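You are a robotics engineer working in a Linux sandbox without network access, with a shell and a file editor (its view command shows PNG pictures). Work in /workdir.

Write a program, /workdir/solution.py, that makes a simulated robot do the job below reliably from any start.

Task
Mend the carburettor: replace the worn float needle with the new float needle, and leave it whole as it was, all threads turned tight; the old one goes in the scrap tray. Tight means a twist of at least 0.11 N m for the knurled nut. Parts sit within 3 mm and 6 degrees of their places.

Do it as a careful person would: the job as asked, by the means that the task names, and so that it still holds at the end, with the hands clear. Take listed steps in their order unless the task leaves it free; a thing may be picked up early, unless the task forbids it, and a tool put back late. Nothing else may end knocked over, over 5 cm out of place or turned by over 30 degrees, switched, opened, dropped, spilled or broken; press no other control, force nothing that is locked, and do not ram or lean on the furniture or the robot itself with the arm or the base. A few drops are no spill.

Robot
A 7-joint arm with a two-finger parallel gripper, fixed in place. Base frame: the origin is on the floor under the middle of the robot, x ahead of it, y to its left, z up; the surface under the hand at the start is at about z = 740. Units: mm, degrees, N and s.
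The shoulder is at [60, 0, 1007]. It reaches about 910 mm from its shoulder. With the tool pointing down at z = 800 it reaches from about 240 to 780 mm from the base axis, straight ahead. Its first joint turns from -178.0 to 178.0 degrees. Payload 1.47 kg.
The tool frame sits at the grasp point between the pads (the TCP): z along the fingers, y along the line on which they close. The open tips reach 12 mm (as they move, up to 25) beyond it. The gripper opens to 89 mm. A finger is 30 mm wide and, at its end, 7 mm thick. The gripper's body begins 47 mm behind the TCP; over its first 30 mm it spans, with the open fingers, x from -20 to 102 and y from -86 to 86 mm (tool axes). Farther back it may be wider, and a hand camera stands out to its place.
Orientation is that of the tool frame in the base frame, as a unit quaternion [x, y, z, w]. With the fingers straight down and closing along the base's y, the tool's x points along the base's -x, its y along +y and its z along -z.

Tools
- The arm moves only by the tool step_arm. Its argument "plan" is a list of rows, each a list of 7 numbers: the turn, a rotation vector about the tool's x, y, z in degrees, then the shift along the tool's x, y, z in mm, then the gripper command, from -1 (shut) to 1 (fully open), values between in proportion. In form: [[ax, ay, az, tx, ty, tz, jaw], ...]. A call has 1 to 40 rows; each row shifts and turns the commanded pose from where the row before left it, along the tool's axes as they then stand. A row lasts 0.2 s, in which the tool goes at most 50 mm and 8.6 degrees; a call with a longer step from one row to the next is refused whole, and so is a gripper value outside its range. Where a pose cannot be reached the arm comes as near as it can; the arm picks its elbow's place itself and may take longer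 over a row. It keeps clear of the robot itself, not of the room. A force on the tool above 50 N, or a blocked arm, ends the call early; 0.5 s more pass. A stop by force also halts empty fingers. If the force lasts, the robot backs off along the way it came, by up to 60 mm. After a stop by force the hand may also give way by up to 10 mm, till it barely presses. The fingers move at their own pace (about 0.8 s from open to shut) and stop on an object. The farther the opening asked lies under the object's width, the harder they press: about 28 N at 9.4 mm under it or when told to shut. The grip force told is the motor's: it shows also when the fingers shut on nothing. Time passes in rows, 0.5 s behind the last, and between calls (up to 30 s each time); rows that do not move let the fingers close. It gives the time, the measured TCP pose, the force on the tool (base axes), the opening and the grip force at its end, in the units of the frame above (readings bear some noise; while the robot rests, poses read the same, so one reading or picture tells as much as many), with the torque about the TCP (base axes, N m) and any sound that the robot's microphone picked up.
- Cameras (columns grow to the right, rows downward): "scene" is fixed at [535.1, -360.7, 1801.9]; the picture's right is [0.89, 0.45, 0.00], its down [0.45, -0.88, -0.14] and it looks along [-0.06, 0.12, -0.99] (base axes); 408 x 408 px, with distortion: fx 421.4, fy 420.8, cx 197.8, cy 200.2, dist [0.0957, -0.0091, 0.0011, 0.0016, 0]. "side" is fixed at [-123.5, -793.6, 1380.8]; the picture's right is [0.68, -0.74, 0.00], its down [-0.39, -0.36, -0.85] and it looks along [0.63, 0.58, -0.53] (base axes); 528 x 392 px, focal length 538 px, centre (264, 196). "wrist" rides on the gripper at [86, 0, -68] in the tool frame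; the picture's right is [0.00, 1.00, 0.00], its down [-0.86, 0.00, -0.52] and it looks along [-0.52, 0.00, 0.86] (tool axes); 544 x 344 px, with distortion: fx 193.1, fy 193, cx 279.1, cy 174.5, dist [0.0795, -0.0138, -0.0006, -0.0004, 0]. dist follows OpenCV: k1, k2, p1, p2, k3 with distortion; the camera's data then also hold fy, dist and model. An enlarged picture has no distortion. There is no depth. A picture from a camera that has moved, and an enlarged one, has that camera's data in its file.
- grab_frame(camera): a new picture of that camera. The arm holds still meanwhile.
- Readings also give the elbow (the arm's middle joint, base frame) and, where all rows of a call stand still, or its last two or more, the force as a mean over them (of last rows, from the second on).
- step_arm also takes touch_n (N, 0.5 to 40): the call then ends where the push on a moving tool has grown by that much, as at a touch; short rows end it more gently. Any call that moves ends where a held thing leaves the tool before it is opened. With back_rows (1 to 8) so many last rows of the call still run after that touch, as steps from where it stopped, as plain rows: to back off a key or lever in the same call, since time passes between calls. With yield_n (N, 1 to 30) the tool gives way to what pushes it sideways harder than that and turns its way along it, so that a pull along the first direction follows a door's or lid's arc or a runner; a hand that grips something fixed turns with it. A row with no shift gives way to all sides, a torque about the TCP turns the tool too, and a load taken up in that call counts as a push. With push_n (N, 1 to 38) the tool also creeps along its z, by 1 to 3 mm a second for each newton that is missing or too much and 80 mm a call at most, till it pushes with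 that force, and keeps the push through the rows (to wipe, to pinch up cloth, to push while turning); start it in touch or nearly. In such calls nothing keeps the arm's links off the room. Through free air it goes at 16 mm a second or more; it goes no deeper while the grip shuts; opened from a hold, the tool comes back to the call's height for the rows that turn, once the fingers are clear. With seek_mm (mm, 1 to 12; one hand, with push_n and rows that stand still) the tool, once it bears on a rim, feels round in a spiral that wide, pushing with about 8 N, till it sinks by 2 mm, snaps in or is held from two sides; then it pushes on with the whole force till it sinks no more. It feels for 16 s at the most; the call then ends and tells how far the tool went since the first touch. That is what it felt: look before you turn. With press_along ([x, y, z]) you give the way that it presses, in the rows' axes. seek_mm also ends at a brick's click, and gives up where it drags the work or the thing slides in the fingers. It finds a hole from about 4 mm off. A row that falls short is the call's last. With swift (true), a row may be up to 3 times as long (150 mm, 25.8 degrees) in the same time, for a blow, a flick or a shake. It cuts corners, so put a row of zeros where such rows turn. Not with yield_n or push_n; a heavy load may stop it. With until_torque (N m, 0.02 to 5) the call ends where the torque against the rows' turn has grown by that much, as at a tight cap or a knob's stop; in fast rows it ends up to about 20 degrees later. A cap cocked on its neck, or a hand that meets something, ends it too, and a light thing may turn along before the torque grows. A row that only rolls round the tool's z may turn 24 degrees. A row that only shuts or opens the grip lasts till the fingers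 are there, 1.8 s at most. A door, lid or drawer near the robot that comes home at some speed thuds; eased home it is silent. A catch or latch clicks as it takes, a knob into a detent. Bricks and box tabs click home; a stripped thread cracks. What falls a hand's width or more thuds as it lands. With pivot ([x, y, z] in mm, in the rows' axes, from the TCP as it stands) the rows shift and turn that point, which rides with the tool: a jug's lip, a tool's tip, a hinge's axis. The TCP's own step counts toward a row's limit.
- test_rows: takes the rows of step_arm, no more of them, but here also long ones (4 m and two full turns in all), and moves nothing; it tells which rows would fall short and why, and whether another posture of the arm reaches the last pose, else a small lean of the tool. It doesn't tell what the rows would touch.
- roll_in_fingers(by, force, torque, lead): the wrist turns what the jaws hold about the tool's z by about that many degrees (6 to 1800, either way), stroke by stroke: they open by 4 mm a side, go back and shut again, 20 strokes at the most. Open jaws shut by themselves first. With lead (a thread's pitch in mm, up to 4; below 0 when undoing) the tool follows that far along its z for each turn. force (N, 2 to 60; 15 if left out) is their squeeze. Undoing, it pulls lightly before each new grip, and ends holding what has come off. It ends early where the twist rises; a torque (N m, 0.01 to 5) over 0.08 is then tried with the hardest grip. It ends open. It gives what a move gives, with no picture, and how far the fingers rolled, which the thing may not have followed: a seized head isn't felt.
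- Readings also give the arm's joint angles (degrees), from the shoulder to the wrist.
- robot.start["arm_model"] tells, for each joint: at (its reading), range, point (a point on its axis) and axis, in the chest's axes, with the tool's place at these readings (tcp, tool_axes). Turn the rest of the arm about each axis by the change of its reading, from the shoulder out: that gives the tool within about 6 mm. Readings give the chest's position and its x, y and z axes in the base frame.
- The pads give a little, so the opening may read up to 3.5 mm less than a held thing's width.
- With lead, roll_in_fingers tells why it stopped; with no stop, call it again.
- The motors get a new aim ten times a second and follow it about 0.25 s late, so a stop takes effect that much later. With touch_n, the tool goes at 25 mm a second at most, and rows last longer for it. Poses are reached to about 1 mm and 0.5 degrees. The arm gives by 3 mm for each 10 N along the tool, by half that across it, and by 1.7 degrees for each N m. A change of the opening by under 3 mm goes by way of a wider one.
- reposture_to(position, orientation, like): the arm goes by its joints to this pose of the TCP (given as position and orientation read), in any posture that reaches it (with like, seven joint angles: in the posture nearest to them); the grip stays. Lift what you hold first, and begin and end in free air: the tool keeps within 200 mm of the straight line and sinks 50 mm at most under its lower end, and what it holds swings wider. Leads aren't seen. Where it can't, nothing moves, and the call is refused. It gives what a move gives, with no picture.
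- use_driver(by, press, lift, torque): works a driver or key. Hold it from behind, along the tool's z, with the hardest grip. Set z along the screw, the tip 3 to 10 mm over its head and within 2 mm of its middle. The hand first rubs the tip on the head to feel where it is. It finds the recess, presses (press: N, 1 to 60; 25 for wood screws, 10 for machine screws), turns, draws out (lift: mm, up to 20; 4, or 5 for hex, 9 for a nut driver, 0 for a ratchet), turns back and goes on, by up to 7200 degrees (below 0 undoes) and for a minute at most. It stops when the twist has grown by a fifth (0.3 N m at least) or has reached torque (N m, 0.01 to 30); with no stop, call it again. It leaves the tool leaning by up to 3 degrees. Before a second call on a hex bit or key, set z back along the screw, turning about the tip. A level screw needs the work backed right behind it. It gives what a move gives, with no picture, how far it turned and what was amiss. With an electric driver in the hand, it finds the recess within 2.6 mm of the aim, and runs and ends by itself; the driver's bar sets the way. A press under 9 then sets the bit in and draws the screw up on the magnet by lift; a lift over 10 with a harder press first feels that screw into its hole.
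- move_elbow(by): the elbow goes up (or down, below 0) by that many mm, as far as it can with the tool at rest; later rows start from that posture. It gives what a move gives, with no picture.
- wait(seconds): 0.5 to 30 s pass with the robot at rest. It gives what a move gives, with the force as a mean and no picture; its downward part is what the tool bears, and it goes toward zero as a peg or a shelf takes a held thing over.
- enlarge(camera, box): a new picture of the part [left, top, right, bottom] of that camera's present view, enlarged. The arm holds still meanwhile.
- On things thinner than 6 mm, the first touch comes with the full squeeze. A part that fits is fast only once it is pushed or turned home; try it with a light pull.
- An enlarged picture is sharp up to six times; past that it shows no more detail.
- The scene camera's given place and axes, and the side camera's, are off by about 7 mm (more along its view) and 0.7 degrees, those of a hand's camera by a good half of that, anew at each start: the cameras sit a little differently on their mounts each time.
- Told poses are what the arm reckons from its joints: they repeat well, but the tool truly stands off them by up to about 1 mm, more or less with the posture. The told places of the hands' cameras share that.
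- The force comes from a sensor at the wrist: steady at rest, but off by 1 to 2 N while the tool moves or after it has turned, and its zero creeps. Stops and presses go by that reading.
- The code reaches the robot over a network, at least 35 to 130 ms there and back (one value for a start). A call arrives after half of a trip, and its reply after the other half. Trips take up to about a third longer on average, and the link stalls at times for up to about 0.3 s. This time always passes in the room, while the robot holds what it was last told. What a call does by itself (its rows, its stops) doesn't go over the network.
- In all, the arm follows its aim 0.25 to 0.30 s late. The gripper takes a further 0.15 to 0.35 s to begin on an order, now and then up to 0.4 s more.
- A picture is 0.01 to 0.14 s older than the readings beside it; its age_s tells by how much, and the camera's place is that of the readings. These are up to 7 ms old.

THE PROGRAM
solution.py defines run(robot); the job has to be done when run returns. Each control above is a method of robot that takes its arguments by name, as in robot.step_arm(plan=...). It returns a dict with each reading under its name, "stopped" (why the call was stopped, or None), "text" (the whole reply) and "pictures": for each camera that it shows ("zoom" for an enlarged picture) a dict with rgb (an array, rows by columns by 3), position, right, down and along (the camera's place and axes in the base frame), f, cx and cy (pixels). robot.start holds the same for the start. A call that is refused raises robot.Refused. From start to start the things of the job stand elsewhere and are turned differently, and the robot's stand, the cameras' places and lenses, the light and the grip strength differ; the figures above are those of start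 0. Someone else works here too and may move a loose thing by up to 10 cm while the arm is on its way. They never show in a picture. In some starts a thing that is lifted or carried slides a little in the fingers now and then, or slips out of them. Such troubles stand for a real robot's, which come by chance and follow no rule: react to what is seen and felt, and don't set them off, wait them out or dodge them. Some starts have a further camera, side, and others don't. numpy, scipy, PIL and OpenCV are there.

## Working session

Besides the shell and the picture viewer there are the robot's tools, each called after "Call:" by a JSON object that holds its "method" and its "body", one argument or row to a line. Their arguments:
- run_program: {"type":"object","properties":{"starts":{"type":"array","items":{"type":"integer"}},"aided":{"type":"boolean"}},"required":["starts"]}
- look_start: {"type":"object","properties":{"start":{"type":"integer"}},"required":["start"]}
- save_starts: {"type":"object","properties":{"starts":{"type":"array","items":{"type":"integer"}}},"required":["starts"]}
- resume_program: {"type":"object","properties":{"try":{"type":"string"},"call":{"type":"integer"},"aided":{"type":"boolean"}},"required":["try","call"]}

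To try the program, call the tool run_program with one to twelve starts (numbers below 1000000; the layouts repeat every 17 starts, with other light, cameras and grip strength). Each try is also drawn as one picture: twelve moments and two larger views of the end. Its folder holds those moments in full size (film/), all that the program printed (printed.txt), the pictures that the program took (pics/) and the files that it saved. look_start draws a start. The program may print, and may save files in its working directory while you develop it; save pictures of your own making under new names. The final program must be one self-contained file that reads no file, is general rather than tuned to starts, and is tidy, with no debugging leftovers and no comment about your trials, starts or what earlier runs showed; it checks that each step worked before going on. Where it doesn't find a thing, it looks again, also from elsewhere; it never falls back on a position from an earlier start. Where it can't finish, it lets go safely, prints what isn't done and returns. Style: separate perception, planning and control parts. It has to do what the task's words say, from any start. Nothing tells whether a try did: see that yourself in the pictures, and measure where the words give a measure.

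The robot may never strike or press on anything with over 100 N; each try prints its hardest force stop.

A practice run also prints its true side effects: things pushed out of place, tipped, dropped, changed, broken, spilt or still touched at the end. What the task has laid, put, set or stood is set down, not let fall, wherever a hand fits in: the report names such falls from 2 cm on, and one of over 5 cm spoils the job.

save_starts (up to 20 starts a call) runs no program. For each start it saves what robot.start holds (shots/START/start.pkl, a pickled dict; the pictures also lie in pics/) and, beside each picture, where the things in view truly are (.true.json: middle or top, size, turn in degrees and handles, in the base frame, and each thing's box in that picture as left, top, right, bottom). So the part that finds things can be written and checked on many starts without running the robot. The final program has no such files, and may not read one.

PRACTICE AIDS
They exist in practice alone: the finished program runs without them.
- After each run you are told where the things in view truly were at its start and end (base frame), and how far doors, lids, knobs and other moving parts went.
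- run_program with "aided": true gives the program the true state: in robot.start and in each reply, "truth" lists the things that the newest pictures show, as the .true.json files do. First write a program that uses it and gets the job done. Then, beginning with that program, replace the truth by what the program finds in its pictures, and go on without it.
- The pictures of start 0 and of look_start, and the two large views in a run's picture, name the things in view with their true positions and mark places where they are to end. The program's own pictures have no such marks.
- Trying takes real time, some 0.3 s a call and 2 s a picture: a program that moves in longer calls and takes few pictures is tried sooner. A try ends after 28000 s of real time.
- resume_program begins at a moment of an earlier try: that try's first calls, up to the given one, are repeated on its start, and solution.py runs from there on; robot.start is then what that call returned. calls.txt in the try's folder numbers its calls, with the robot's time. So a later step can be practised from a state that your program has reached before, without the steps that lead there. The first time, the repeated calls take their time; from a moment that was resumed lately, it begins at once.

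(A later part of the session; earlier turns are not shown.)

```bash
cd /workdir && cat src/00_head.py src/10_geometry.py src/20_parts.py src/22_shapes.py src/24_things.py
```

```text
"""Replace the worn float needle of the carburettor.

The file has five parts: geometry, what is known about the parts, perception, planning, control, and
then the job itself.  Lengths are in mm and angles in degrees; a pose is a 4 x 4 matrix.
"""
from collections import namedtuple
from dataclasses import dataclass, replace
from functools import cached_property, lru_cache
from itertools import chain, islice, product

import cv2
import numpy as np
from scipy.spatial import ConvexHull
from scipy.spatial.transform import Rotation


class Trouble(Exception):
    """A step could not be done."""


class Mishap(Trouble):
    """Something went wrong that a fresh look and another try may mend."""


# ======================================================================================================
# Geometry
# ======================================================================================================

def wrap(angle, period=360.0):
    return (angle + period / 2) % period - period / 2


def rigid(rotation=np.eye(3), position=(0, 0, 0)):
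    pose = np.eye(4)
    pose[:3, :3] = rotation
    pose[:3, 3] = position
    return pose


def shift(x=0.0, y=0.0, z=0.0):
    return rigid(position=(x, y, z))


def turn(axis, angle):
    return rigid(Rotation.from_euler(axis, angle, degrees=True).as_matrix())


def upright(position, yaw=0.0):
    return shift(*position) @ turn("z", yaw)


def inverse(pose):
    return rigid(pose[:3, :3].T, -pose[:3, :3].T @ pose[:3, 3])


def carry(pose, points):
    return np.asarray(points, float) @ pose[:3, :3].T + pose[:3, 3]


def place_of(pose):
    return pose[:3, 3].copy()


def bearing(vector):
    return float(np.degrees(np.arctan2(vector[1], vector[0])))


def yaw_of(pose):
    return bearing(pose[:3, 0])


def angle_between(one, other):
    return float(np.degrees(Rotation.from_matrix(one[:3, :3].T @ other[:3, :3]).magnitude()))


def distance(one, other):
    return float(np.linalg.norm(one[:3, 3] - other[:3, 3]))


def between(one, other, share):
    """The pose that lies this share of the way from one to the other."""
    step = inverse(one) @ other
    twist = Rotation.from_matrix(step[:3, :3]).as_rotvec()
    return one @ rigid(Rotation.from_rotvec(share * twist).as_matrix(), share * step[:3, 3])


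def hand_pose(position, yaw, tilt=0.0):
    """The tool pointing down, its camera side toward `yaw`; a positive tilt raises the camera."""
    return upright(position, yaw) @ turn("x", 180) @ turn("y", tilt)


def hand_angles(pose):
    """Yaw and tilt of a hand whose fingers close along a level line."""
    yaw = bearing(pose[:3, 1]) + 90
    return wrap(yaw), float(np.degrees(np.arctan2(pose[2, 0], -pose[2, 2])))


def box(x, y, z):
    """Corners of a box, from its range along each axis."""
    return np.array(list(product(x, y, z)), float)


def rounded(x, y, z, radius, count=6):
    """Corners of a box whose upright edges are rounded."""
    points = []
    for quarter, (cx, cy) in enumerate([(x[1], y[1]), (x[0], y[1]), (x[0], y[0]), (x[1], y[0])]):
        middle = np.radians(90 * quarter + 45)
        centre = np.array([cx, cy]) - radius * np.sign([np.cos(middle), np.sin(middle)])
        for angle in np.radians(90 * quarter + np.linspace(0, 90, count)):
            points += [[*(centre + radius * np.array([np.cos(angle), np.sin(angle)])), h] for h in z]
    return np.array(points)


def lathed(*profile, at=(0, 0), count=32):
    """Corners of an upright round solid, from pairs of radius and height."""
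    angles = np.linspace(0, 2 * np.pi, count, endpoint=False)
    return np.array([[at[0] + r * np.cos(a), at[1] + r * np.sin(a), h] for r, h in profile for a in angles])


def skin(corners, spacing):
    """Points spread over the faces of the box round these corners."""
    low, high = corners.min(0), corners.max(0)
    axes = [np.linspace(a, b, max(2, int(np.ceil((b - a) / spacing)) + 1)) for a, b in zip(low, high)]
    grid = np.stack(np.meshgrid(*axes), -1).reshape(-1, 3)
    return grid[(np.isclose(grid, low) | np.isclose(grid, high)).any(1)]


def pebble(x, y, z, radius):
    """Corners of a box with all its edges rounded."""
    rings = []
    for angle in np.radians([0, 30, 60, 90]):
        inset, rise = radius * (1 - np.cos(angle)), radius * (1 - np.sin(angle))
        rings.append(rounded((x[0] + inset, x[1] - inset), (y[0] + inset, y[1] - inset),
                             (z[0] + rise, z[1] - rise), radius - inset, 4))
    return np.vstack(rings)


# ======================================================================================================
# The parts and the hand
# ======================================================================================================
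# Each thing has its origin under its middle.  The carburettor's lies on the bench under the stud, with
# x toward its mouth; chamber and float have the same axes when they are fitted.

BENCH = 740.0
SHOULDER = np.array([60.0, 0.0, 1007.0])
FULL_OPENING = 89.0
UPRIGHT = np.eye(4)


def tip_reach(opening):
    """How far the finger tips reach beyond the TCP: they swing on 55 mm links."""
    return float(np.sqrt(55.0 ** 2 - (opening / 2 - 9.0) ** 2) - 30.0)


# What the cameras look for: convex solids and flat marks, each with a cue and a material.  A cue weighs
# the logarithms of red, green and blue so that the sum is higher inside the outline than outside; ANY
# takes every edge.  A material's tint is the logarithm of red and of blue over green, less the bench's.
WARM, RED, BLUE = (5, 0, -5), (12, -12, 0), (-5, 0, 5)
DARK, LIGHT, ANY = (-1.5, -1.5, -1.5), (1.5, 1.5, 1.5), (0, 0, 0)
BENCH_TINT = (-0.15, -0.22)
TINTS = dict(bench=(0, 0), blue=(-0.02, 0.33), grey=(0.2, 0.06), cream=(0.27, -0.19), brass=(0.39, -0.64),
             brown=(0.46, -0.18), red=(0.9, 0.1))
Solid = namedtuple("Solid", "corners cue material facing", defaults=(None, 0))


def mark(corners, cue, facing=1, material=None):
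    """A flat outline that shows only from above (facing 1) or only from below (-1)."""
    return Solid(corners, cue, material, facing)


def moved(pose, solids):
    return [solid._replace(corners=carry(pose, solid.corners)) for solid in solids]


def mirrored(solids):
    return solids + [solid._replace(corners=solid.corners * (1, -1, 1)) for solid in solids]


def against(ground, solids):
    """The solids as they show before a ground: where a colour gives no cue there, any edge has to do."""
    def stands_out(solid):
        return ground == "bench" or solid.material == "red" or ground == "grey" and solid.cue == WARM

    return [solid if solid.cue is None or stands_out(solid) else
            solid._replace(cue=ANY, material=None if solid.material == ground else solid.material) for solid in solids]


def finger_shape(opening, cue=None):
    half, tip = opening / 2, tip_reach(opening)

    def slab(width, inner, outer, start, end, radius):
        flat = rounded((-width, width), (tip - start, tip - end), (half + inner, half + outer), radius, 4)
        return flat[:, [0, 2, 1]]

    return mirrored([Solid(slab(14.5, 0, 2.5, 33, 1.4, 2.2), cue), Solid(slab(16, 2, 6.9, 35, 0.7, 2.7), cue),
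                     Solid(slab(8, 6, 13.9, 45, 10.7, 1), cue), Solid(slab(17, -2, 30, 70, 29, 1), None)])


def needle_shape(cue, body, tip):
    return [Solid(lathed((0.9, 0), (2.7, 2.8)), cue, tip),
            Solid(lathed((2.7, 2.8), (3.5, 4.4), (3.5, 16.8), (2.0, 17.7)), cue, body),
            Solid(lathed((2.0, 17.7), (2.0, 20.1)), cue, body)]


NUT_SHAPE = [Solid(lathed((10.9, 4.2), (10.9, 13.2), (10.2, 14.0)), WARM, "brass")]
CHAMBER_TOP = [mark(rounded((-35, 35), (-29, 29), (33.1,), 7), ANY, material="grey")]
CHAMBER_SHAPE = [Solid(rounded((-35, 35), (-29, 29), (0, 33.1), 7), ANY, "grey"), *CHAMBER_TOP,
                 mark(lathed((7.5, 35)), ANY), mark(rounded((-33, 33), (-27, 27), (0,), 5.5), DARK, -1)]
FLOAT_SHAPE = mirrored([Solid(pebble((-24.7, 9), (8.1, 22.5), (0.2, 23.8), 4.3), WARM, "cream"),
                        Solid(box((6.4, 26.3), (8.1, 10), (20.6, 22.7)), WARM, "brass"),
                        Solid(box((24.3, 26.3), (8.1, 10), (8.3, 22.7)), WARM)]) + [
    Solid(box((10.9, 21.3), (-9, 9), (21.1, 22.1)), WARM, "brass"),
    Solid(lathed((1.2, -16), (1.2, 16), at=(25.3, 8.3), count=12)[:, [0, 2, 1]], LIGHT)]
NEW_NEEDLE_SHAPE = needle_shape(RED, "grey", "red") + [mark(lathed((3.5, 16.8)), LIGHT), mark(lathed((2, 20.1)), ANY)]
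WORN_NEEDLE_SHAPE = needle_shape(RED, "brown", "brown")
BODY_SHAPE = [Solid(box((-74.5, 54.7), (-40, 40), (0, 6)), BLUE, "blue"),
              Solid(box((-55.3, -50.3), (-30, 30), (5, 66)), BLUE),
              Solid(box((-50, 52), (-18, 18), (32, 68)), None, "grey"),
              Solid(rounded((-37, 37), (-31, 31), (66, 72), 7), None)]
CARB_SHAPE = BODY_SHAPE + moved(shift(z=72), CHAMBER_TOP) + moved(shift(z=107), NUT_SHAPE)

# How the hand may hold a part.  A grip has the hand's pose in the part's frame.  A pinch is a line of the
# part along which the fingers can close, and the points of its sides that they can take.
Grip = namedtuple("Grip", "frame width gap")
Pinch = namedtuple("Pinch", "axis width points")


@dataclass(eq=False)
class Thing:
    name: str
    bulk: list                  # convex solids that the hand keeps clear of
    shape: list = ()
    period: float = 180.0       # a turn about its z by this much leaves it the same; 0 if it is round
    tumbles: tuple = ()         # turns from upright after which it can also rest
    grips: tuple = ()           # for taking it off the carburettor and fitting it
    pinches: tuple = ()         # for any other move
    home: np.ndarray = None     # its place on the carburettor
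    draw: float = 30.0          # how far it rises to come clear of that place
    posts: float = 0.0          # how high over the bench the open fingers land there
    ledge: tuple = None         # height and material of its top, on which a loose part can lie

    @cached_property
    def corners(self):
        return np.vstack(self.bulk)

    @cached_property
    def middle(self):
        return (self.corners.min(0) + self.corners.max(0)) / 2

    @cached_property
    def radius(self):
        return float(np.linalg.norm(self.corners - self.middle, axis=1).max())

    @cached_property
    def rests(self):
        """Its poses at rest over a point of a level surface, upright first."""
        drops = [(*carry(tumble, self.middle)[:2], carry(tumble, self.corners)[:, 2].min()) for tumble in self.tumbles]
        return [UPRIGHT] + [shift(*-np.array(drop)) @ tumble for drop, tumble in zip(drops, self.tumbles)]

    def twins(self, pose, step=15):
        """The poses that cannot be told from this one; a round thing's lie `step` apart."""
        return [pose @ turn("z", angle) for angle in np.arange(0, 360, self.period or step)]


def from_above(position, yaws, width, gap):
    return [Grip(hand_pose(position, yaw), width, gap) for yaw in yaws]


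X, Y, Z = np.eye(3)
ON_SIDE, ON_END, ON_HEAD = turn("x", 90), turn("y", 90), turn("y", 180)

NUT = Thing("nut", [lathed((11, 0), (11, 14), count=12)], NUT_SHAPE, 0, (ON_END, ON_HEAD),
            grips=from_above((0, 0, 27), [0], 22, 34), home=shift(z=107),
            pinches=[Pinch(Y, 22, [(0, 0, 9)]), Pinch(Z, 14, [(0, 0, 7)])])
CHAMBER = Thing("chamber", [box((-35, 35), (-29, 29), (0, 33.1)), lathed((7.5, 33), (7.5, 35), count=8)],
                CHAMBER_SHAPE, 180, (ON_SIDE, ON_END, ON_HEAD),
                grips=from_above((0, 0, 29), [0], 58, 74) + from_above((0, 0, 26), [90], 70, 84),
                home=shift(z=72), draw=50, ledge=(33.1, "grey"),
                pinches=[Pinch(Y, 58, [(0, 0, z) for z in (17, 26, 8)]),
                         Pinch(X, 70, [(0, 0, z) for z in (17, 26, 8)])])
FLOAT = Thing("float", [box((-24.7, 26.5), (-22.5, 22.5), (0, 24))], FLOAT_SHAPE, 360,
              (ON_SIDE, turn("x", -90), ON_END, turn("y", -90), ON_HEAD),
              grips=from_above((-6, 0, 33), [0, 180], 45, 57), home=shift(z=72), draw=50,
              pinches=[Pinch(Y, 45, [(x, 0, 12) for x in (-7, 2, -17)]),
                       Pinch(Z, 24, [(-8, y, 12) for y in (-16, 16)])])
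NEW_NEEDLE = Thing("new needle", [lathed((3.5, 0), (3.5, 20), count=12)], NEW_NEEDLE_SHAPE, 0, (ON_END, ON_HEAD),
                   grips=from_above((8, 0, 36.5), [0, 180], 7, 20), home=shift(16.1, 0, 72), posts=84,
                   pinches=[Pinch(Y, 7, [(0, 0, z) for z in (14, 10, 6)]), Pinch(Z, 20, [(0, 0, 10)])])
WORN_NEEDLE = replace(NEW_NEEDLE, name="worn needle", shape=WORN_NEEDLE_SHAPE)

CARB = Thing("carburettor", [box((-75, 55), (-40, 40), (0, 6)), box((-56, -40), (-31, 31), (0, 67)),
                             box((-45, 52), (-19, 19), (30, 69)), box((-20, 20), (-20, 20), (0, 32)),
                             box((-38, 38), (-32, 32), (64, 72)), box((-33, 33), (-27, 27), (72, 78)),
                             box((-30, 25), (-43, 0), (40, 62)), lathed((5.5, 72), (5.5, 101), (3, 114), count=8),
                             box((10, 30), (-15, 15), (72, 84))],
             CARB_SHAPE, 360, ledge=(72, "grey"))
BLOCK = Thing("needle block", [box((-35, 35), (-28, 28), (0, 20))],
              [Solid(box((-35, 35), (-28, 28), (0, 20)), RED, "brown")], ledge=(20, "brown"))
TRAY = Thing("scrap tray", [box((47 * s, 55 * s), (-43, 43), (0, 25)) for s in (-1, 1)]
             + [box((-55, 55), (35 * s, 43 * s), (0, 25)) for s in (-1, 1)] + [box((-50, 50), (-38, 38), (0, 4))],
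             [Solid(rounded((-55, 55), (-42.5, 42.5), (25,), 13), WARM, "brass")], ledge=(4, "brass"))
LEAFLET = Thing("leaflet", [np.array([[x, y, z] for x in (-210, 210) for y, z in ((-97, 0), (97, 0), (0, 266))])])
WALL = Thing("wall", [box((-2000, 2000), (0, 300), (0, 1500))])
```

```bash
cd /workdir && cat src/30_perception.py src/31_plan.py src/32_outline.py
```

```text
# ======================================================================================================
# Perception
# ======================================================================================================

class View:
    """One picture, with the pose of the camera that took it."""

    def __init__(self, picture, pose=None):
        axes = np.column_stack([picture["right"], picture["down"], picture["along"]])
        self.pose = rigid(axes, picture["position"]) if pose is None else pose
        self.rgb = np.asarray(picture["rgb"])
        self.size = np.array(self.rgb.shape[1::-1])
        self.focal = np.array([picture["f"], picture.get("fy", picture["f"])])
        self.centre = np.array([picture["cx"], picture["cy"]]) - 0.5
        self.dist = np.array(picture.get("dist", np.zeros(5)), float)
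        self.hand, self.opening = None, None

    def project(self, points):
        local = (np.asarray(points, float) - self.pose[:3, 3]) @ self.pose[:3, :3]
        depth = np.maximum(local[..., 2], 1e-3)
        x, y = np.clip(local[..., 0] / depth, -2, 2), np.clip(local[..., 1] / depth, -1.5, 1.5)
        k1, k2, p1, p2, _ = self.dist
        r2 = x * x + y * y
        radial = 1 + k1 * r2 + k2 * r2 * r2
        return self.centre + self.focal * np.stack([x * radial + 2 * p1 * x * y + p2 * (r2 + 2 * x * x),
                                                    y * radial + 2 * p2 * x * y + p1 * (r2 + 2 * y * y)], -1)

    def shows(self, pixels, border=0):
        return ((pixels >= border) & (pixels <= self.size - 1 - border)).all(-1)

    def lookup(self, image, pixels):
        """The image's values at these pixels."""
        at = np.clip(np.rint(pixels).astype(int), 0, self.size - 1)
        return image[at[..., 1], at[..., 0]]

    def mask(self, outlines, grow=0):
        """The pixels inside the convex hulls of these sets of pixels."""
        image = np.zeros(self.size[::-1], np.uint8)
        for pixels in outlines:
            cv2.fillConvexPoly(image, cv2.convexHull(np.rint(8 * pixels).astype(np.int32)), 1, shift=3)
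        return cv2.dilate(image, np.ones((2 * grow + 1,) * 2, np.uint8)) > 0

    @cached_property
    def logs(self):
        """Logarithms of the colours: light and shade add the same to all three."""
        return np.log(cv2.GaussianBlur(self.rgb.astype(np.float32), (0, 0), 0.7) + 6)

    @cached_property
    def materials(self):
        """For each pixel, how much its tint looks like each material's; the bench gives the colour cast."""
        tints = self.logs[..., ::2] - self.logs[..., 1:2]
        sample, cast = tints[::4, ::4].reshape(-1, 2), np.array(BENCH_TINT)
        for radius in (0.12, 0.09, 0.07, 0.05):
            near = sample[np.linalg.norm(sample - cast, axis=1) < radius]
            cast = (near.sum(0) + 0.02 * len(sample) * cast) / (len(near) + 0.02 * len(sample))
        gaps = np.linalg.norm(tints[:, :, None] - cast - np.array(list(TINTS.values())), axis=3)
        weights = np.exp(-gaps / 0.03) + 1e-30
        return (weights / weights.sum(2, keepdims=True)).astype(np.float32)

    @cached_property
    def hidden(self):
        """The pixels that the hand's own fingers cover."""
        if self.hand is None:
            return self.mask([])
        outlines = [self.project(carry(self.hand, solid.corners)) for solid in finger_shape(self.opening)]
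        return self.mask(outlines, 3)

    def pixels_per_mm(self, point):
        return self.focal[0] / max((point - self.pose[:3, 3]) @ self.pose[:3, 2], 1.0)


class Eyes:
    """Takes pictures, and knows how the hand camera truly sits on the hand."""

    def __init__(self, robot, arm):
        self.robot, self.arm = robot, arm
        self.first = robot.start["pictures"]
        self.mount = inverse(arm.pose) @ View(self.first["wrist"]).pose

    def view_of(self, camera, picture):
        if camera != "wrist":
            return View(picture)
        view = View(picture, self.arm.pose @ self.mount)
        view.hand, view.opening = self.arm.pose, self.arm.opening
        return view

    def picture(self, camera="wrist"):
        return self.view_of(camera, self.robot.grab_frame(camera=camera)["pictures"][camera])

    def close_up(self, point, radius, camera="wrist"):
        """An enlarged picture of what lies within `radius` of the point."""
        whole = self.view_of(camera, self.first[camera])
        corners = whole.project(point + radius * np.vstack([whole.pose[:3, :2].T, -whole.pose[:3, :2].T]))
        half = whole.size * np.clip(((corners.max(0) - corners.min(0)) / whole.size).max(), 1 / 6, 1) / 2
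        centre = np.clip(whole.project(point), half, whole.size - half)
        window = [int(round(edge)) for edge in (*(centre - half), *(centre + half))]
        return self.view_of(camera, self.robot.enlarge(camera=camera, box=window)["pictures"]["zoom"])

    def calibrate(self):
        """Finds the hand camera's true place on the hand from its pictures of the fingers."""
        sights = []
        for opening in (8, 40, 70):
            self.arm.set_opening(opening)
            view = self.close_up(carry(self.arm.pose, (5, 0, 12)), max(22, 0.36 * opening + 12))
            view.hand = None
            sights.append((view, moved(inverse(self.mount), finger_shape(self.arm.opening, DARK))))
        camera = sights[0][0].pose
        fit = fit_outline(sights, camera, (12, 12, 16, 0, 0, 0), camera[:3, :3])
        fit = fit_outline(sights, fit.pose, (1, 1, 1, 0.1, 0.1, 0.1), camera[:3, :3])
        if fit.support < 0.4:
            raise Mishap("the fingers do not show clearly")
        self.mount = self.mount @ inverse(fit.pose) @ camera


# ---- Searching the bench, seen from straight above ---------------------------------------------------

Match = namedtuple("Match", "pose score")


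class Plan:
    """A square of the bench, with the materials that some views show over each of its cells."""

    def __init__(self, views, centre, radius, cell, ground="bench"):
        ticks = np.arange(-radius, radius + cell / 2, cell)
        self.views, self.cell, self.ground = views, cell, ground
        self.grid = np.stack(np.meshgrid(centre[0] + ticks, centre[1] + ticks), -1)
        self.levels = {}

    def points(self, height):
        return np.dstack([self.grid, np.full(self.grid.shape[:2], height)])

    def layer(self, material, height):
        """How much the cells look like the material at this height; zero where no view shows them."""
        height = round(height / self.cell) * self.cell
        if height not in self.levels:
            total, count = 0.0, 0
            for view in self.views:
                pixels = view.project(self.points(height))
                seen = (view.shows(pixels) & ~view.lookup(view.hidden, pixels))[..., None]
                total, count = total + seen * view.lookup(view.materials, pixels), count + seen
            self.levels[height] = (total / np.maximum(count, 1)).astype(np.float32)
        return self.levels[height][..., list(TINTS).index(material)]

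    def stencil(self, outlines, half):
        """The cells round the origin that the outlines cover."""
        image = np.zeros((8 * half + 4,) * 2, np.uint8)
        for corners in outlines:
            cells = np.rint(8 * (4 * (corners[:, :2] / self.cell + half) + 1.5)).astype(np.int32)
            cv2.fillConvexPoly(image, cv2.convexHull(cells), 255, shift=3)
        return cv2.resize(image, (2 * half + 1,) * 2, interpolation=cv2.INTER_AREA).astype(np.float32) / 255

    def mean_under(self, stencil, layer):
        return cv2.filter2D(layer, -1, stencil / stencil.sum(), borderType=cv2.BORDER_CONSTANT)

    def likeness(self, solids, floor):
        """For each cell, how much it looks as if the solids stood there, with free ground round them."""
        solids = sorted((solid for solid in solids if solid.material), key=lambda solid: -solid.corners[:, 2].max())
        if not solids:
            return np.zeros(self.grid.shape[:2])
        extent = max(np.abs(solid.corners[:, :2]).max() for solid in solids)
        band = int(np.ceil(np.clip(extent / 3, 4, 14) / self.cell))
        half = int(extent / self.cell) + band + 2
        brush = cv2.getStructuringElement(cv2.MORPH_ELLIPSE, (2 * band + 1,) * 2)
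        covered, scores = self.stencil([], half), []
        for material in dict.fromkeys(solid.material for solid in solids):
            own = [solid.corners for solid in solids if solid.material == material]
            inside = self.stencil(own, half)
            shown = inside * (1 - covered)
            if shown.sum() > 0.2 * inside.sum():
                layer = self.layer(material, floor + own[0][:, 2].max())
                scores.append(self.mean_under(shown, layer)
                              - self.mean_under(cv2.dilate(inside, brush) - inside, layer))
            covered = np.maximum(covered, inside)
        free = self.mean_under(cv2.dilate(covered, brush) - covered, self.layer(self.ground, floor))
        return np.maximum(np.mean(scores, 0), 0) * (0.4 + 0.6 * free)

    def search(self, solids, attitudes, floor=BENCH, count=1, apart=25.0, allowed=True):
        """The places that look most like the solids in one of these attitudes, best first."""
        maps = np.array([self.likeness(moved(attitude, solids), floor) for attitude in attitudes])
        best, matches = maps.max(0) * allowed, []
        for _ in range(count):
            cell = np.unravel_index(best.argmax(), best.shape)
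            attitude = attitudes[maps[:, cell[0], cell[1]].argmax()]
            matches.append(Match(shift(*self.grid[cell], floor) @ attitude, float(best[cell])))
            best = best * (np.linalg.norm(self.grid - self.grid[cell], axis=2) > apart)
        return matches

    def bench(self):
        """The bench as a strip: a pose on its middle line with y toward the wall, and its half width."""
        green = (self.layer("bench", BENCH) > 0.7).astype(np.uint8)
        cells = self.points(BENCH)[cv2.morphologyEx(green, cv2.MORPH_OPEN, np.ones((5, 5), np.uint8)) > 0]
        if not len(cells):
            raise Trouble("the bench is not to be seen")
        middle = cells.mean(0)
        frames = [upright(middle, bearing(middle) + yaw) for yaw in np.arange(-180.0, 0.0)]
        spans = [np.percentile((cells - middle) @ frame[:3, 1], (0.2, 99.8)) for frame in frames]
        frame, span = min(zip(frames, spans), key=lambda pair: np.ptp(pair[1]))
        return frame @ shift(y=span.mean()), np.ptp(span) / 2

    def footprint(self, corners, attitudes, allowed):
        """Where a big thing stands of which only the near edges show: free bench ends at its outline."""
        half = int(np.linalg.norm(corners[:, :2], axis=1).max() / self.cell) + 5
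        brush, free, maps = np.ones((7, 7), np.uint8), self.layer("bench", BENCH), []
        for attitude in attitudes:
            inside = self.stencil([carry(attitude, corners)], half)
            maps.append(self.mean_under(cv2.dilate(inside, brush) - inside, free) - self.mean_under(inside, free)
                        - self.mean_under(inside - cv2.erode(inside, brush), free))
        maps = np.array(maps) * allowed
        index, *cell = np.unravel_index(maps.argmax(), maps.shape)
        return Match(shift(*self.grid[tuple(cell)], BENCH) @ attitudes[index], float(maps.max()))


def all_round(rest=np.eye(4), step=15, span=360):
    return [turn("z", yaw) @ rest for yaw in np.arange(0, span, step)]


# ---- Fitting the outline of a known shape ------------------------------------------------------------

Fit = namedtuple("Fit", "pose support")
Rim = namedtuple("Rim", "view points pixels normals cues weights")


def may_cover(solid, other):
    """Whether the other solid can hide a part of this one's outline."""
    above = (solid.facing * other.corners[:, 2]).min() >= solid.facing * solid.corners[0, 2]
    return other is not solid and not other.facing and above


def rim_of(view, solids, pose, spacing=5.0):
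    """Visible points on the outlines of the solids, with their pixels and outward normals."""
    placed = [carry(pose, solid.corners) for solid in solids]
    drawn = [view.project(corners) for corners in placed]
    masks = [view.mask([pixels]) for pixels in drawn]
    eye = carry(inverse(pose), place_of(view.pose))
    found = [(np.zeros((0, 3)), np.zeros((0, 2)), np.zeros((0, 2)), np.zeros((0, 3)), np.zeros((0, 1)))]
    for solid, corners, pixels in zip(solids, placed, drawn):
        towards = eye - solid.corners[0]
        if solid.cue is None or solid.facing and solid.facing * towards[2] < 0.3 * np.linalg.norm(towards):
            continue
        order = cv2.convexHull(pixels.astype(np.float32), returnPoints=False)[:, 0]
        ring, flat = corners[np.r_[order, order[0]]], pixels[np.r_[order, order[0]]]
        edges = np.diff(flat, axis=0)
        lengths = np.linalg.norm(edges, axis=1) + 1e-9
        ends = np.cumsum(lengths)
        marks = np.linspace(0, ends[-1], int(np.clip(ends[-1] / spacing, 16, 160)), endpoint=False) + 1e-3
        edge = np.searchsorted(ends, marks)
        share = (1 - (ends[edge] - marks) / lengths[edge])[:, None]
        points = ring[edge] * (1 - share) + ring[edge + 1] * share
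        at = view.project(points)
        normals = edges[edge, ::-1] * (1, -1) / lengths[edge, None]
        normals *= np.sign(((at - at.mean(0)) * normals).sum())
        seen = view.shows(at, 2) & ~view.lookup(view.hidden, at)
        for other, mask in zip(solids, masks):
            if may_cover(solid, other):
                seen &= ~view.lookup(mask, at + 1.5 * normals)
        found.append((points[seen], at[seen], normals[seen], np.tile(solid.cue, (seen.sum(), 1)),
                      np.full((seen.sum(), 1), len(marks) ** -0.5)))
    return Rim(view, *map(np.vstack, zip(*found)))


def edge_strength(rim, reach, width):
    """For each rim point and each pixel along its normal: how well an edge of its kind shows (0 to 1)."""
    pad = int(3 * width) + 1
    offsets = np.arange(-reach - pad, reach + pad + 1)
    at = (rim.pixels[:, None] + offsets[:, None] * rim.normals[:, None]).astype(np.float32)
    colours = cv2.remap(rim.view.logs, at[..., 0], at[..., 1], cv2.INTER_LINEAR, borderMode=cv2.BORDER_REPLICATE)
    taps = np.arange(-pad, pad + 1)
    kernel = -taps * np.exp(-0.5 * (taps / width) ** 2)
    steps = cv2.filter2D(colours, -1, (2 * kernel / np.abs(kernel).sum())[None])[:, pad:-pad]
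    signed = np.einsum("nmc,nc->nm", steps, rim.cues)
    unsigned = np.linalg.norm(steps + 3 * (steps - steps.mean(2, keepdims=True)), axis=2) * 3
    strength = np.maximum(np.where(rim.cues.any(1)[:, None], signed, unsigned), 0)
    return strength / (1 + strength)


def fit_outline(sights, pose, spread, axes=np.eye(3)):
    """Moves a shape till its outline lies on edges of the pictures.

    sights are pairs of a view and solids; spread is how far the pose may be off along and about the axes.
    """
    spread = np.array(spread, float)
    random = np.random.default_rng(0)
    total = np.zeros(6)

    def nudge(amounts):
        step = amounts * spread
        spin = Rotation.from_rotvec(axes @ step[3:], degrees=True).as_matrix()
        return rigid(spin, place_of(pose) + axes @ step[:3] - spin @ place_of(pose))

    for scale in (1.0, 0.5, 0.2, 0.0, 0.0, 0.0):
        rims = [rim for rim in (rim_of(view, solids, pose) for view, solids in sights) if len(rim.points)]
        if not rims:
            return Fit(pose, 0.0)
        slopes = np.vstack([np.column_stack([
            ((rim.view.project(carry(nudge(0.01 * unit), rim.points)) - rim.pixels) * rim.normals).sum(1) / 0.01
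            for unit in np.eye(6)]) for rim in rims])
        reach = int(np.clip(scale * np.linalg.norm(slopes, axis=1).max(), 4, 90))
        strength = np.vstack([edge_strength(rim, reach, max(1.0, reach / 14)) for rim in rims])
        rows = np.arange(len(slopes))
        if scale:
            step = np.zeros(6)
            for size in scale * np.array([1.0, 0.4, 0.15]):
                tries = step + np.vstack([np.zeros(6), random.uniform(-size, size, (1200, 6))]) * (spread > 0)
                columns = np.clip(np.rint(tries @ slopes.T).astype(int) + reach, 0, 2 * reach)
                scores = strength[rows, columns].mean(1) - 0.01 * ((total + tries) ** 2).sum(1)
                step = tries[scores.argmax()]
        else:
            peak = 1 + (strength * np.exp(-0.5 * (np.arange(-reach, reach + 1) / 4) ** 2))[:, 1:-1].argmax(1)
            left, middle, right = (strength[rows, peak + k] for k in (-1, 0, 1))
            gaps = peak - reach + np.clip((right - left) / np.maximum(4 * middle - 2 * left - 2 * right, 1e-6), -1, 1)
            weighted = slopes.T * (middle ** 2 / (1 + gaps ** 2))
            step = np.linalg.solve(weighted @ slopes + 2 * np.eye(6), weighted @ gaps - 2 * total)
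        pose = nudge(step) @ pose
        total += step
    weights = np.vstack([rim.weights for rim in rims])[:, 0]
    return Fit(pose, float(np.average(strength[:, reach - 1:reach + 2].max(1), weights=weights)))


def attitudes_of(thing, rest, step=15):
    """The ways in which a thing can be turned while it rests like this."""
    span = thing.period or step if abs(rest[2, 2]) > 0.9 else 360
    return all_round(rest, step, span)


def recognise(views, thing, near, floor, ground, free, radius=25.0):
    """The thing's likeliest pose at rest close to a point; the support counts colours and edges."""
    plan = Plan(views, near, radius + 2 * thing.radius, thing.radius / 22, ground)
    shape, allowed, fits = against(ground, thing.shape), free(plan.points(floor + 2)), []
    for rest in thing.rests:
        match = plan.search(shape, attitudes_of(thing, rest), floor, allowed=allowed)[0]
        if match.score > 0.15:
            slack = 2 + thing.radius / 15
            fit = fit_outline([(view, shape) for view in views], match.pose, (slack, slack, 0.2, 0, 0, 10))
            fits.append(Fit(fit.pose, (match.score + fit.support) / 2))
    return max(fits, key=lambda fit: fit.support, default=Fit(None, 0.0))


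def confirm(views, thing, pose):
    """The thing's pose by its edges alone, where it is expected on another thing."""
    lean = 3 if thing.radius > 20 else 0
    return fit_outline([(view, against("grey", thing.shape)) for view in views], pose, (3, 3, 2, lean, lean, lean))


def pose_in_hand(view, thing, frame):
    """The hand's pose in the frame of the part that it holds; parts slide and swivel between the pads."""
    middle = shift(*thing.middle)
    fit = fit_outline([(view, moved(inverse(middle), thing.shape))], view.hand @ inverse(frame) @ middle,
                      (8, 0, 8, 0, 6, 0), view.hand[:3, :3])
    return Fit(middle @ inverse(fit.pose) @ view.hand, fit.support)


def tip_astray(view, pose):
    """How far the new needle's red tip shows from where it would at this pose."""
    tip, body = (view.mask([view.project(carry(pose, solid.corners))]) for solid in NEW_NEEDLE.shape[:2])
    red = ((view.materials[..., list(TINTS).index("red")] > 0.5) & ~view.hidden).astype(np.uint8)
    expected, seen = np.argwhere(tip & ~body), np.argwhere(cv2.morphologyEx(red, cv2.MORPH_OPEN, np.ones((3, 3))))
    if not len(seen) or not len(expected):
        return np.inf
    return float(abs(np.median(seen[:, 0]) - np.median(expected[:, 0]))) / view.pixels_per_mm(place_of(pose))
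```

```bash
cd /workdir && cat src/40_planning.py src/42_routes.py src/44_moves.py
```

```text
# ======================================================================================================
# Planning
# ======================================================================================================

TOUCHING = 0.8      # how far a planned pose may reach into a surface that is found by touch


class Kinematics:
    """The arm's postures with the elbow up."""

    def __init__(self, start):
        model = start["arm_model"]
        chest = rigid(np.array(start["chest axes"]).T, start["chest position"])
        self.readings = np.array(model["at"])
        self.limits = np.array(model["range"])
        self.points = carry(chest, model["point"])
        self.axes = np.array(model["axis"]) @ chest[:3, :3].T
        self.axes /= np.linalg.norm(self.axes, axis=1, keepdims=True)
        self.tool = rigid(Rotation.from_quat(start["orientation"]).as_matrix(), start["position"])

    def forward(self, joints):
        """The tool's pose, and a point on each joint's axis and its direction."""
        turns = Rotation.from_rotvec(self.axes * (joints - self.readings)[:, None], degrees=True).as_matrix()
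        rotation, offset, points, axes = np.eye(3), np.zeros(3), [], []
        for point, axis, step in zip(self.points, self.axes, turns):
            points.append(rotation @ point + offset)
            axes.append(rotation @ axis)
            rotation = rotation @ step
            offset = points[-1] - rotation @ point
        return rigid(rotation, offset) @ self.tool, np.array(points), np.array(axes)

    def posture(self, pose, margin=15.0):
        """Joint angles that reach the pose with a margin to their ends, or None."""
        azimuth = bearing(carry(pose, (0, 0, -200)) - SHOULDER)
        joints = np.array([azimuth, 10, 0, 90, 0, 80, wrap(azimuth - hand_angles(pose)[0])])
        free = [0, 1, 3, 4, 5, 6]
        for _ in range(30):
            tool, points, axes = self.forward(joints)
            twist = Rotation.from_matrix(pose[:3, :3] @ tool[:3, :3].T).as_rotvec()
            error = np.r_[pose[:3, 3] - tool[:3, 3], 200 * twist]
            if np.linalg.norm(error) < 1:
                joints[6] = wrap(joints[6])
                room = np.minimum(joints - self.limits[:, 0], self.limits[:, 1] - joints)
                usable = min(room.min(), joints[3] - 12, joints[5] - 2) > margin
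                return joints if usable else None
            jacobian = np.c_[np.cross(axes, tool[:3, 3] - points), 200 * axes][free].T
            step = np.linalg.solve(jacobian.T @ jacobian + 100 * np.eye(6), jacobian.T @ error)
            joints[free] += np.degrees(step) * min(1.0, 0.4 / np.abs(step).max())
        return None


@lru_cache(maxsize=None)
def hand_cloud(opening):
    """Points on the hand (tool frame), and the room that each is to keep round itself."""
    half, tip = opening / 2, tip_reach(opening)
    pieces = []
    for side in (-1, 1):
        end = rounded((-16, 16), (tip - 16, tip), (side * half, side * (half + 7)), 2.7)[:, [0, 2, 1]]
        pieces += [(end, 0.0), (skin(box((-14, 14), (side * half, side * (half + 7)), (tip - 12, tip)), 4), 0.0),
                   (skin(box((-16, 16), (side * half, side * (half + 7)), (tip - 45, tip - 8)), 7), 0.6),
                   (skin(box((-8, 8), (side * (half + 7), side * (half + 14)), (tip - 45, tip - 11)), 7), 0.6),
                   (skin(box((-15, 15), (side * half, side * (half + 41)), (-80, tip - 45)), 11), 2.0)]
    pieces += [(skin(box((-25, 30), (-52, 52), (-140, -55)), 14), 4.0),
               (skin(box((-57, -25), (-17, 17), (-125, -80)), 12), 4.0),
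               (skin(box((77, 105), (-17, 17), (-105, -63)), 12), 4.0),
               (skin(box((30, 90), (-10, 10), (-160, -95)), 20), 4.0),
               (skin(box((-40, 40), (-40, 40), (-290, -140)), 27), 10.0)]
    return (np.vstack([points for points, _ in pieces]),
            np.concatenate([np.full(len(points), margin) for points, margin in pieces]))


def underside(pose, opening):
    """The height of the hand's lowest point."""
    cloud, margins = hand_cloud(round(opening))
    return float((cloud @ pose[2, :3] + pose[2, 3] - margins).min())


class Obstacle:
    """A convex solid, grown by a margin for what is unsure about its place; finger tips may touch its top."""

    def __init__(self, corners, margin):
        faces = np.unique(ConvexHull(corners).equations.round(4), axis=0)
        self.normals = faces[:, :3]
        self.offsets = faces[:, 3:] - np.where(faces[:, 2:3] > 0.99, -TOUCHING, margin)

    def heights(self, points):
        return self.normals @ np.atleast_2d(points).T + self.offsets

    def hides(self, eye, points):
        """Whether the line from the eye to each point passes through the solid."""
        near, far = self.heights(eye), self.heights(points)
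        crossing = near / np.where(near == far, 1e-9, near - far)
        enter = np.where(near > 0, np.where(far > 0, 2.0, crossing), 0.0).max(0)
        leave = np.where((near <= 0) & (far > 0), crossing, 1.0).min(0)
        return enter < leave


def is_upright(pose):
    return pose[2, 2] > 0.9


def is_over(thing, pose, point, inset=0.0):
    """Whether the point lies over the upright thing."""
    offset = carry(inverse(pose), point) - thing.middle
    return bool((np.abs(offset[:2]) < np.ptp(thing.corners, axis=0)[:2] / 2 - inset).all())


class Room:
    """What stands on and round the bench, and where that leaves room for the hand."""

    def __init__(self, kinematics):
        self.kinematics = kinematics
        self.poses, self.obstacles = {}, {}
        self.floor = BENCH
        self.bench, self.half_width = UPRIGHT, np.inf

    def put(self, thing, pose, margin=1.0):
        self.poses[thing] = pose
        self.obstacles[thing] = [Obstacle(carry(pose, corners), margin) for corners in thing.bulk]

    def remove(self, thing):
        self.poses.pop(thing, None)
        self.obstacles.pop(thing, None)

    def home(self, thing):
        return self.poses[CARB] @ thing.home

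    def at_home(self, thing, pose, within=8.0):
        return distance(pose, self.home(thing)) < within

    def is_fitted(self, thing):
        """Whether the part was last seen sitting properly on the carburettor."""
        pose = self.poses.get(thing)
        return pose is not None and self.at_home(thing, pose, 2.5) and min(
            angle_between(twin, self.home(thing)) for twin in thing.twins(pose, 3)) < 4.5

    def ground(self, thing, pose):
        """The height and the material of what a part at rest lies on."""
        middle, bottom = carry(pose, thing.middle), carry(pose, thing.corners)[:, 2].min()
        for _, height, material in sorted(self.ledges(thing, middle), key=lambda ledge: -ledge[1]):
            if bottom > height - 3:
                return height, material
        return self.floor, "bench"

    def ledges(self, thing, point=None):
        """The tops on which a part can lie, as poses, heights and materials; only those under a point, if given."""
        return [(pose, pose[2, 3] + other.ledge[0], other.ledge[1]) for other, pose in self.poses.items()
                if other.ledge and other is not thing and is_upright(pose)
                and (point is None or is_over(other, pose, point))]

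    def solids(self, ignore):
        return [solid for thing, solids in self.obstacles.items() if thing not in ignore for solid in solids]

    def distances(self, points, ignore=()):
        flat, nearest = np.reshape(points, (-1, 3)), 500.0
        for solid in self.solids(ignore):
            nearest = np.minimum(nearest, solid.heights(flat).max(0))
        return np.broadcast_to(nearest, len(flat)).reshape(np.shape(points)[:-1])

    def in_sight(self, eye, points, ignore=()):
        flat = np.reshape(points, (-1, 3))
        hidden = np.zeros(len(flat), bool)
        for solid in self.solids(ignore):
            hidden |= solid.hides(eye, flat)
        return ~hidden.reshape(np.shape(points)[:-1])

    def on_bench(self, points, inset):
        """Whether the points lie over the stretch of the bench where the work is."""
        return (np.abs(carry(inverse(self.bench), points)[..., :2]) < (480, self.half_width - inset)).all(-1)

    def over_bench(self, pose, opening):
        return underside(pose, opening) > self.floor - TOUCHING

    def clearance(self, pose, opening, ignore=(), caution=1.0):
        """The least room left round the hand, beyond `caution` times the room that it is to keep."""
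        if not self.over_bench(pose, opening):
            return -np.inf
        cloud, margins = hand_cloud(round(opening))
        return float((self.distances(carry(pose, cloud), ignore) - caution * margins).min())

    def allows(self, pose, opening, ignore=(), caution=1.0):
        return self.clearance(pose, opening, ignore, caution) >= 0 and self.kinematics.posture(pose) is not None


# ---- Ways for the hand -------------------------------------------------------------------------------

def at_height(pose, z):
    return shift(z=z - pose[2, 3]) @ pose


def glide(kinematics, start, goal, stride=14.0, swing=6.0):
    """Poses from start to goal; the hand turns the way that keeps the wrist off its ends."""
    (yaw0, tilt0), (yaw1, tilt1) = hand_angles(start), hand_angles(goal)
    change, ends = wrap(yaw1 - yaw0), [kinematics.posture(pose, 0.0) for pose in (start, goal)]
    if ends[0] is not None and ends[1] is not None:
        expected = wrap(ends[1][0] - ends[0][0]) - (ends[1][6] - ends[0][6])
        change += 360 * round((expected - change) / 360)
    count = int(np.ceil(max(distance(start, goal) / stride, np.hypot(change, tilt1 - tilt0) / swing, 1)))
    return [hand_pose(place_of(start) + s * (place_of(goal) - place_of(start)),
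                      yaw0 + s * change, tilt0 + s * (tilt1 - tilt0)) for s in np.linspace(0, 1, count + 1)]


def route(room, start, goal, opening, load=None):
    """The lowest clear way up, across and down, as its corners; `load` has points in the tool frame."""
    def clear(pose):
        return room.clearance(pose, opening) >= least and (
            load is None or room.distances(carry(pose, load)).min() > 6 and carry(pose, load)[:, 2].min() > room.floor)

    def passable(poses):
        return (all(clear(pose) for pose in poses[::-5] + poses)
                and all(room.kinematics.posture(pose, 3.0) is not None for pose in poses[3::3]))

    open_space = carry(room.bench, (0, -room.half_width / 2, 0))
    lowest = max(start[2, 3], goal[2, 3])
    tightest = np.clip(min(room.clearance(end, opening) for end in (start, goal)), 0, 4)
    heights = np.arange(lowest, max(lowest + 1, BENCH + 380), 12.0)
    for least, z in product((10, tightest), heights):
        first, last = at_height(start, z), at_height(goal, z)
        ways = [[first, last]] + [[first, *(hand_pose((*pivot[:2], z), hand_angles(end)[0]) for end in (start, goal)),
                                   last] for pivot in (place_of(start), place_of(goal), open_space)]
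        for corners in ways if clear(first) and clear(last) else ():
            if passable([pose for pair in zip(corners, corners[1:]) for pose in glide(room.kinematics, *pair)]):
                return [start, *corners, goal]
    return None


def vantages(room, mount, points, reach, yaw, opening, ignore=()):
    """Hand poses from which the camera sees the points from `reach` away or more, nearest to `yaw` first."""
    sight = (-np.sin(np.radians(20)), 0, np.cos(np.radians(20)))
    for tilt, farther in ((0, 0), (0, 55), (15, 55), (0, 130), (-15, 55), (20, 130)):
        for swing in sorted(range(-150, 181, 30), key=abs):
            hand = hand_pose((0, 0, 0), yaw + swing, tilt)
            eye = points.mean(0) - (reach + farther) * carry(hand, sight)
            hand = shift(*eye - place_of(hand @ mount)) @ hand
            if room.in_sight(eye, points, ignore).all() and room.allows(hand, opening, caution=2.5):
                yield hand


def overlooks(room, mount, point, yaw):
    """Hand poses that hold the camera high over a point, looking down."""
    for swing, (aside, tilt) in product((0, 90, -90, 180), ((0, 31), (-50, 38), (70, 20))):
        hand = hand_pose((0, 0, 0), yaw + swing, tilt)
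        eye = carry(upright((*point[:2], BENCH), yaw + swing), (aside, 0, 430))
        hand = shift(*eye - place_of(hand @ mount)) @ hand
        if room.allows(hand, FULL_OPENING, caution=2.5):
            yield hand


def turning_range(room, pose, opening, ignore):
    """The widest range of yaws, half a turn at most, through which the hand can roll at this place."""
    azimuth = bearing(place_of(pose) - SHOULDER)
    yaws = azimuth + np.arange(-145.0, 146.0, 5.0)
    for caution, needed in ((3.0, 150), (2.0, 90), (1.0, 30)):
        free = [room.allows(hand_pose(place_of(pose), yaw), opening, ignore, caution) for yaw in yaws]
        for steps in range(36, needed // 5 - 1, -1):
            firsts = [first for first in range(len(yaws) - steps) if all(free[first:first + steps + 1])]
            if firsts:
                return yaws[firsts[len(firsts) // 2]], yaws[firsts[len(firsts) // 2] + steps]
    raise Trouble("there is no room to turn the nut")


# ---- Moves of a part ---------------------------------------------------------------------------------

Move = namedtuple("Move", "source grip goal")
APPROACH = 30.0
TILTS = (0, 10, -10, 20, -20, 30, -30, 35, -35, 40, -40, 45, 50, 55, 60)
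PAD_POINTS = ((0, 15), (-7, 10), (7, 10), (0, 7), (-11, 6), (11, 6), (-10, 3.6), (10, 3.6), (-13, 3.6), (13, 3.6))


def fitting_grips(thing, pose, yaw):
    """The grips that serve on the carburettor, with the twin of the pose that each is meant for."""
    pairs = list(product(thing.twins(pose), thing.grips)) if is_upright(pose) else []
    return sorted(pairs, key=lambda pair: (pair[1].width, abs(wrap(yaw_of(pair[0] @ pair[1].frame) - yaw))))


def loose_grips(thing, pose, yaw):
    """All other ways to hold the part, the firm ones with an upright hand first."""
    for tilt, pinch in product(TILTS, thing.pinches):
        twins = thing.twins(pose) if is_upright(pose) or is_upright(pose @ ON_HEAD) else [pose]
        headings = [(twin, bearing(twin[:3, :3] @ pinch.axis) + side) for twin in twins for side in (90, -90)
                    if abs(twin[2, :3] @ pinch.axis) < 0.2 and (side > 0 or len(twins) == 1)]
        headings.sort(key=lambda pair: abs(wrap(pair[1] - yaw)))
        for (x, depth), point, (twin, heading) in product(PAD_POINTS, pinch.points, headings):
            hand = hand_pose(carry(twin, point), heading, tilt) @ shift(-x, 0, depth - tip_reach(pinch.width))
            yield twin, Grip(inverse(twin) @ hand, pinch.width, min(pinch.width + 12, FULL_OPENING - 3))


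def is_level(room, hand, grip):
    """Whether the fingers close along a level line over the bench, at a tilt that the hand can take."""
    return abs(hand[2, 1]) < 0.25 and -42 < hand_angles(hand)[1] < 95 and room.over_bench(hand, grip.width)


def choose_move(room, thing, grips, goals, useful=lambda goal: True):
    """The first grip with which the part can be taken up and put at one of the goals, or None."""
    def roomy(hand, grip):
        return (all(room.clearance(hand @ shift(z=-back), grip.gap, [thing], caution) >= 0
                    for back in (0, APPROACH / 2, APPROACH)) and room.kinematics.posture(hand) is not None)

    grips = [(source, grip) for source, grip in grips
             if goals and all(is_level(room, pose @ grip.frame, grip) for pose in (source, goals[0]))]
    for caution in (2.5, 1.0):
        hopeless = []
        for source, grip in grips:
            if any(np.allclose(grip.frame, frame, atol=0.01) for frame in hopeless):
                continue
            if roomy(source @ grip.frame, grip):
                turn_to = yaw_of(source @ grip.frame)
                for goal in sorted(goals, key=lambda goal: abs(wrap(yaw_of(goal @ grip.frame) - turn_to)) // 45):
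                    if roomy(goal @ grip.frame, grip) and useful(goal):
                        return Move(source, grip, goal)
                hopeless.append(grip.frame)
    return None


def free_places(room, thing, rest, count=8):
    """Poses for a part on the open bench, well within reach and close to the carburettor."""
    carb = room.poses[CARB]
    points = carry(at_height(carb, room.floor), box(range(-300, 301, 15), range(-195, 196, 15), [0]))
    spare = room.distances(points + (0, 0, 3), [thing]) - thing.radius
    reach = np.linalg.norm(points[:, :2] - SHOULDER[:2], axis=1)
    usable = room.on_bench(points, 45 + thing.radius) & (spare > 32) & (reach > 320)
    usable &= room.distances(points, [other for other in room.poses if other is not CARB]) > 55 + thing.radius / 2
    cost = np.linalg.norm(points - carry(carb, (-30, -70, 0)), axis=1) + 0.3 * np.abs(reach - 450)
    chosen = points[usable][np.argsort(cost[usable])][:3 * count:3]
    return [shift(*point) @ attitude for point in chosen for attitude in all_round(rest, 30)]


def next_move(room, thing, pose, yaw, goals=(), fitting=False):
    """A move to one of the goals, or else one that makes such a move possible."""
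    def best(pose, places, also_loose=True, **options):
        grips = chain(fitting_grips(thing, pose, yaw), loose_grips(thing, pose, yaw) if also_loose else ())
        return choose_move(room, thing, grips, places, **options)

    def onward(pose):
        """A move that leaves the part nearer to standing upright on the bench."""
        stages = [free_places(room, thing, UPRIGHT)]
        if thing is NEW_NEEDLE and not is_upright(pose) and room.is_fitted(CHAMBER):
            stages.append(thing.twins(room.home(CHAMBER) @ shift(-24, 0, 33.1)))
        stages += [free_places(room, thing, rest) for rest in thing.rests[1:] if rest[2, 2] > pose[2, 2] + 0.5]
        return next(filter(None, (best(pose, places) for places in stages)), None)

    def sideways():
        """A move to a place and a rest from which it can go onward."""
        for rest in sorted(thing.rests[1:], key=lambda rest: -rest[2, :3] @ pose[2, :3]):
            yield best(pose, free_places(room, thing, rest, 3), useful=onward)

    move = best(pose, goals, not fitting) or onward(pose) or next(filter(None, sideways()), None)
    if not move:
        raise Trouble(f"the hand cannot get at the {thing.name}")
    return move
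```

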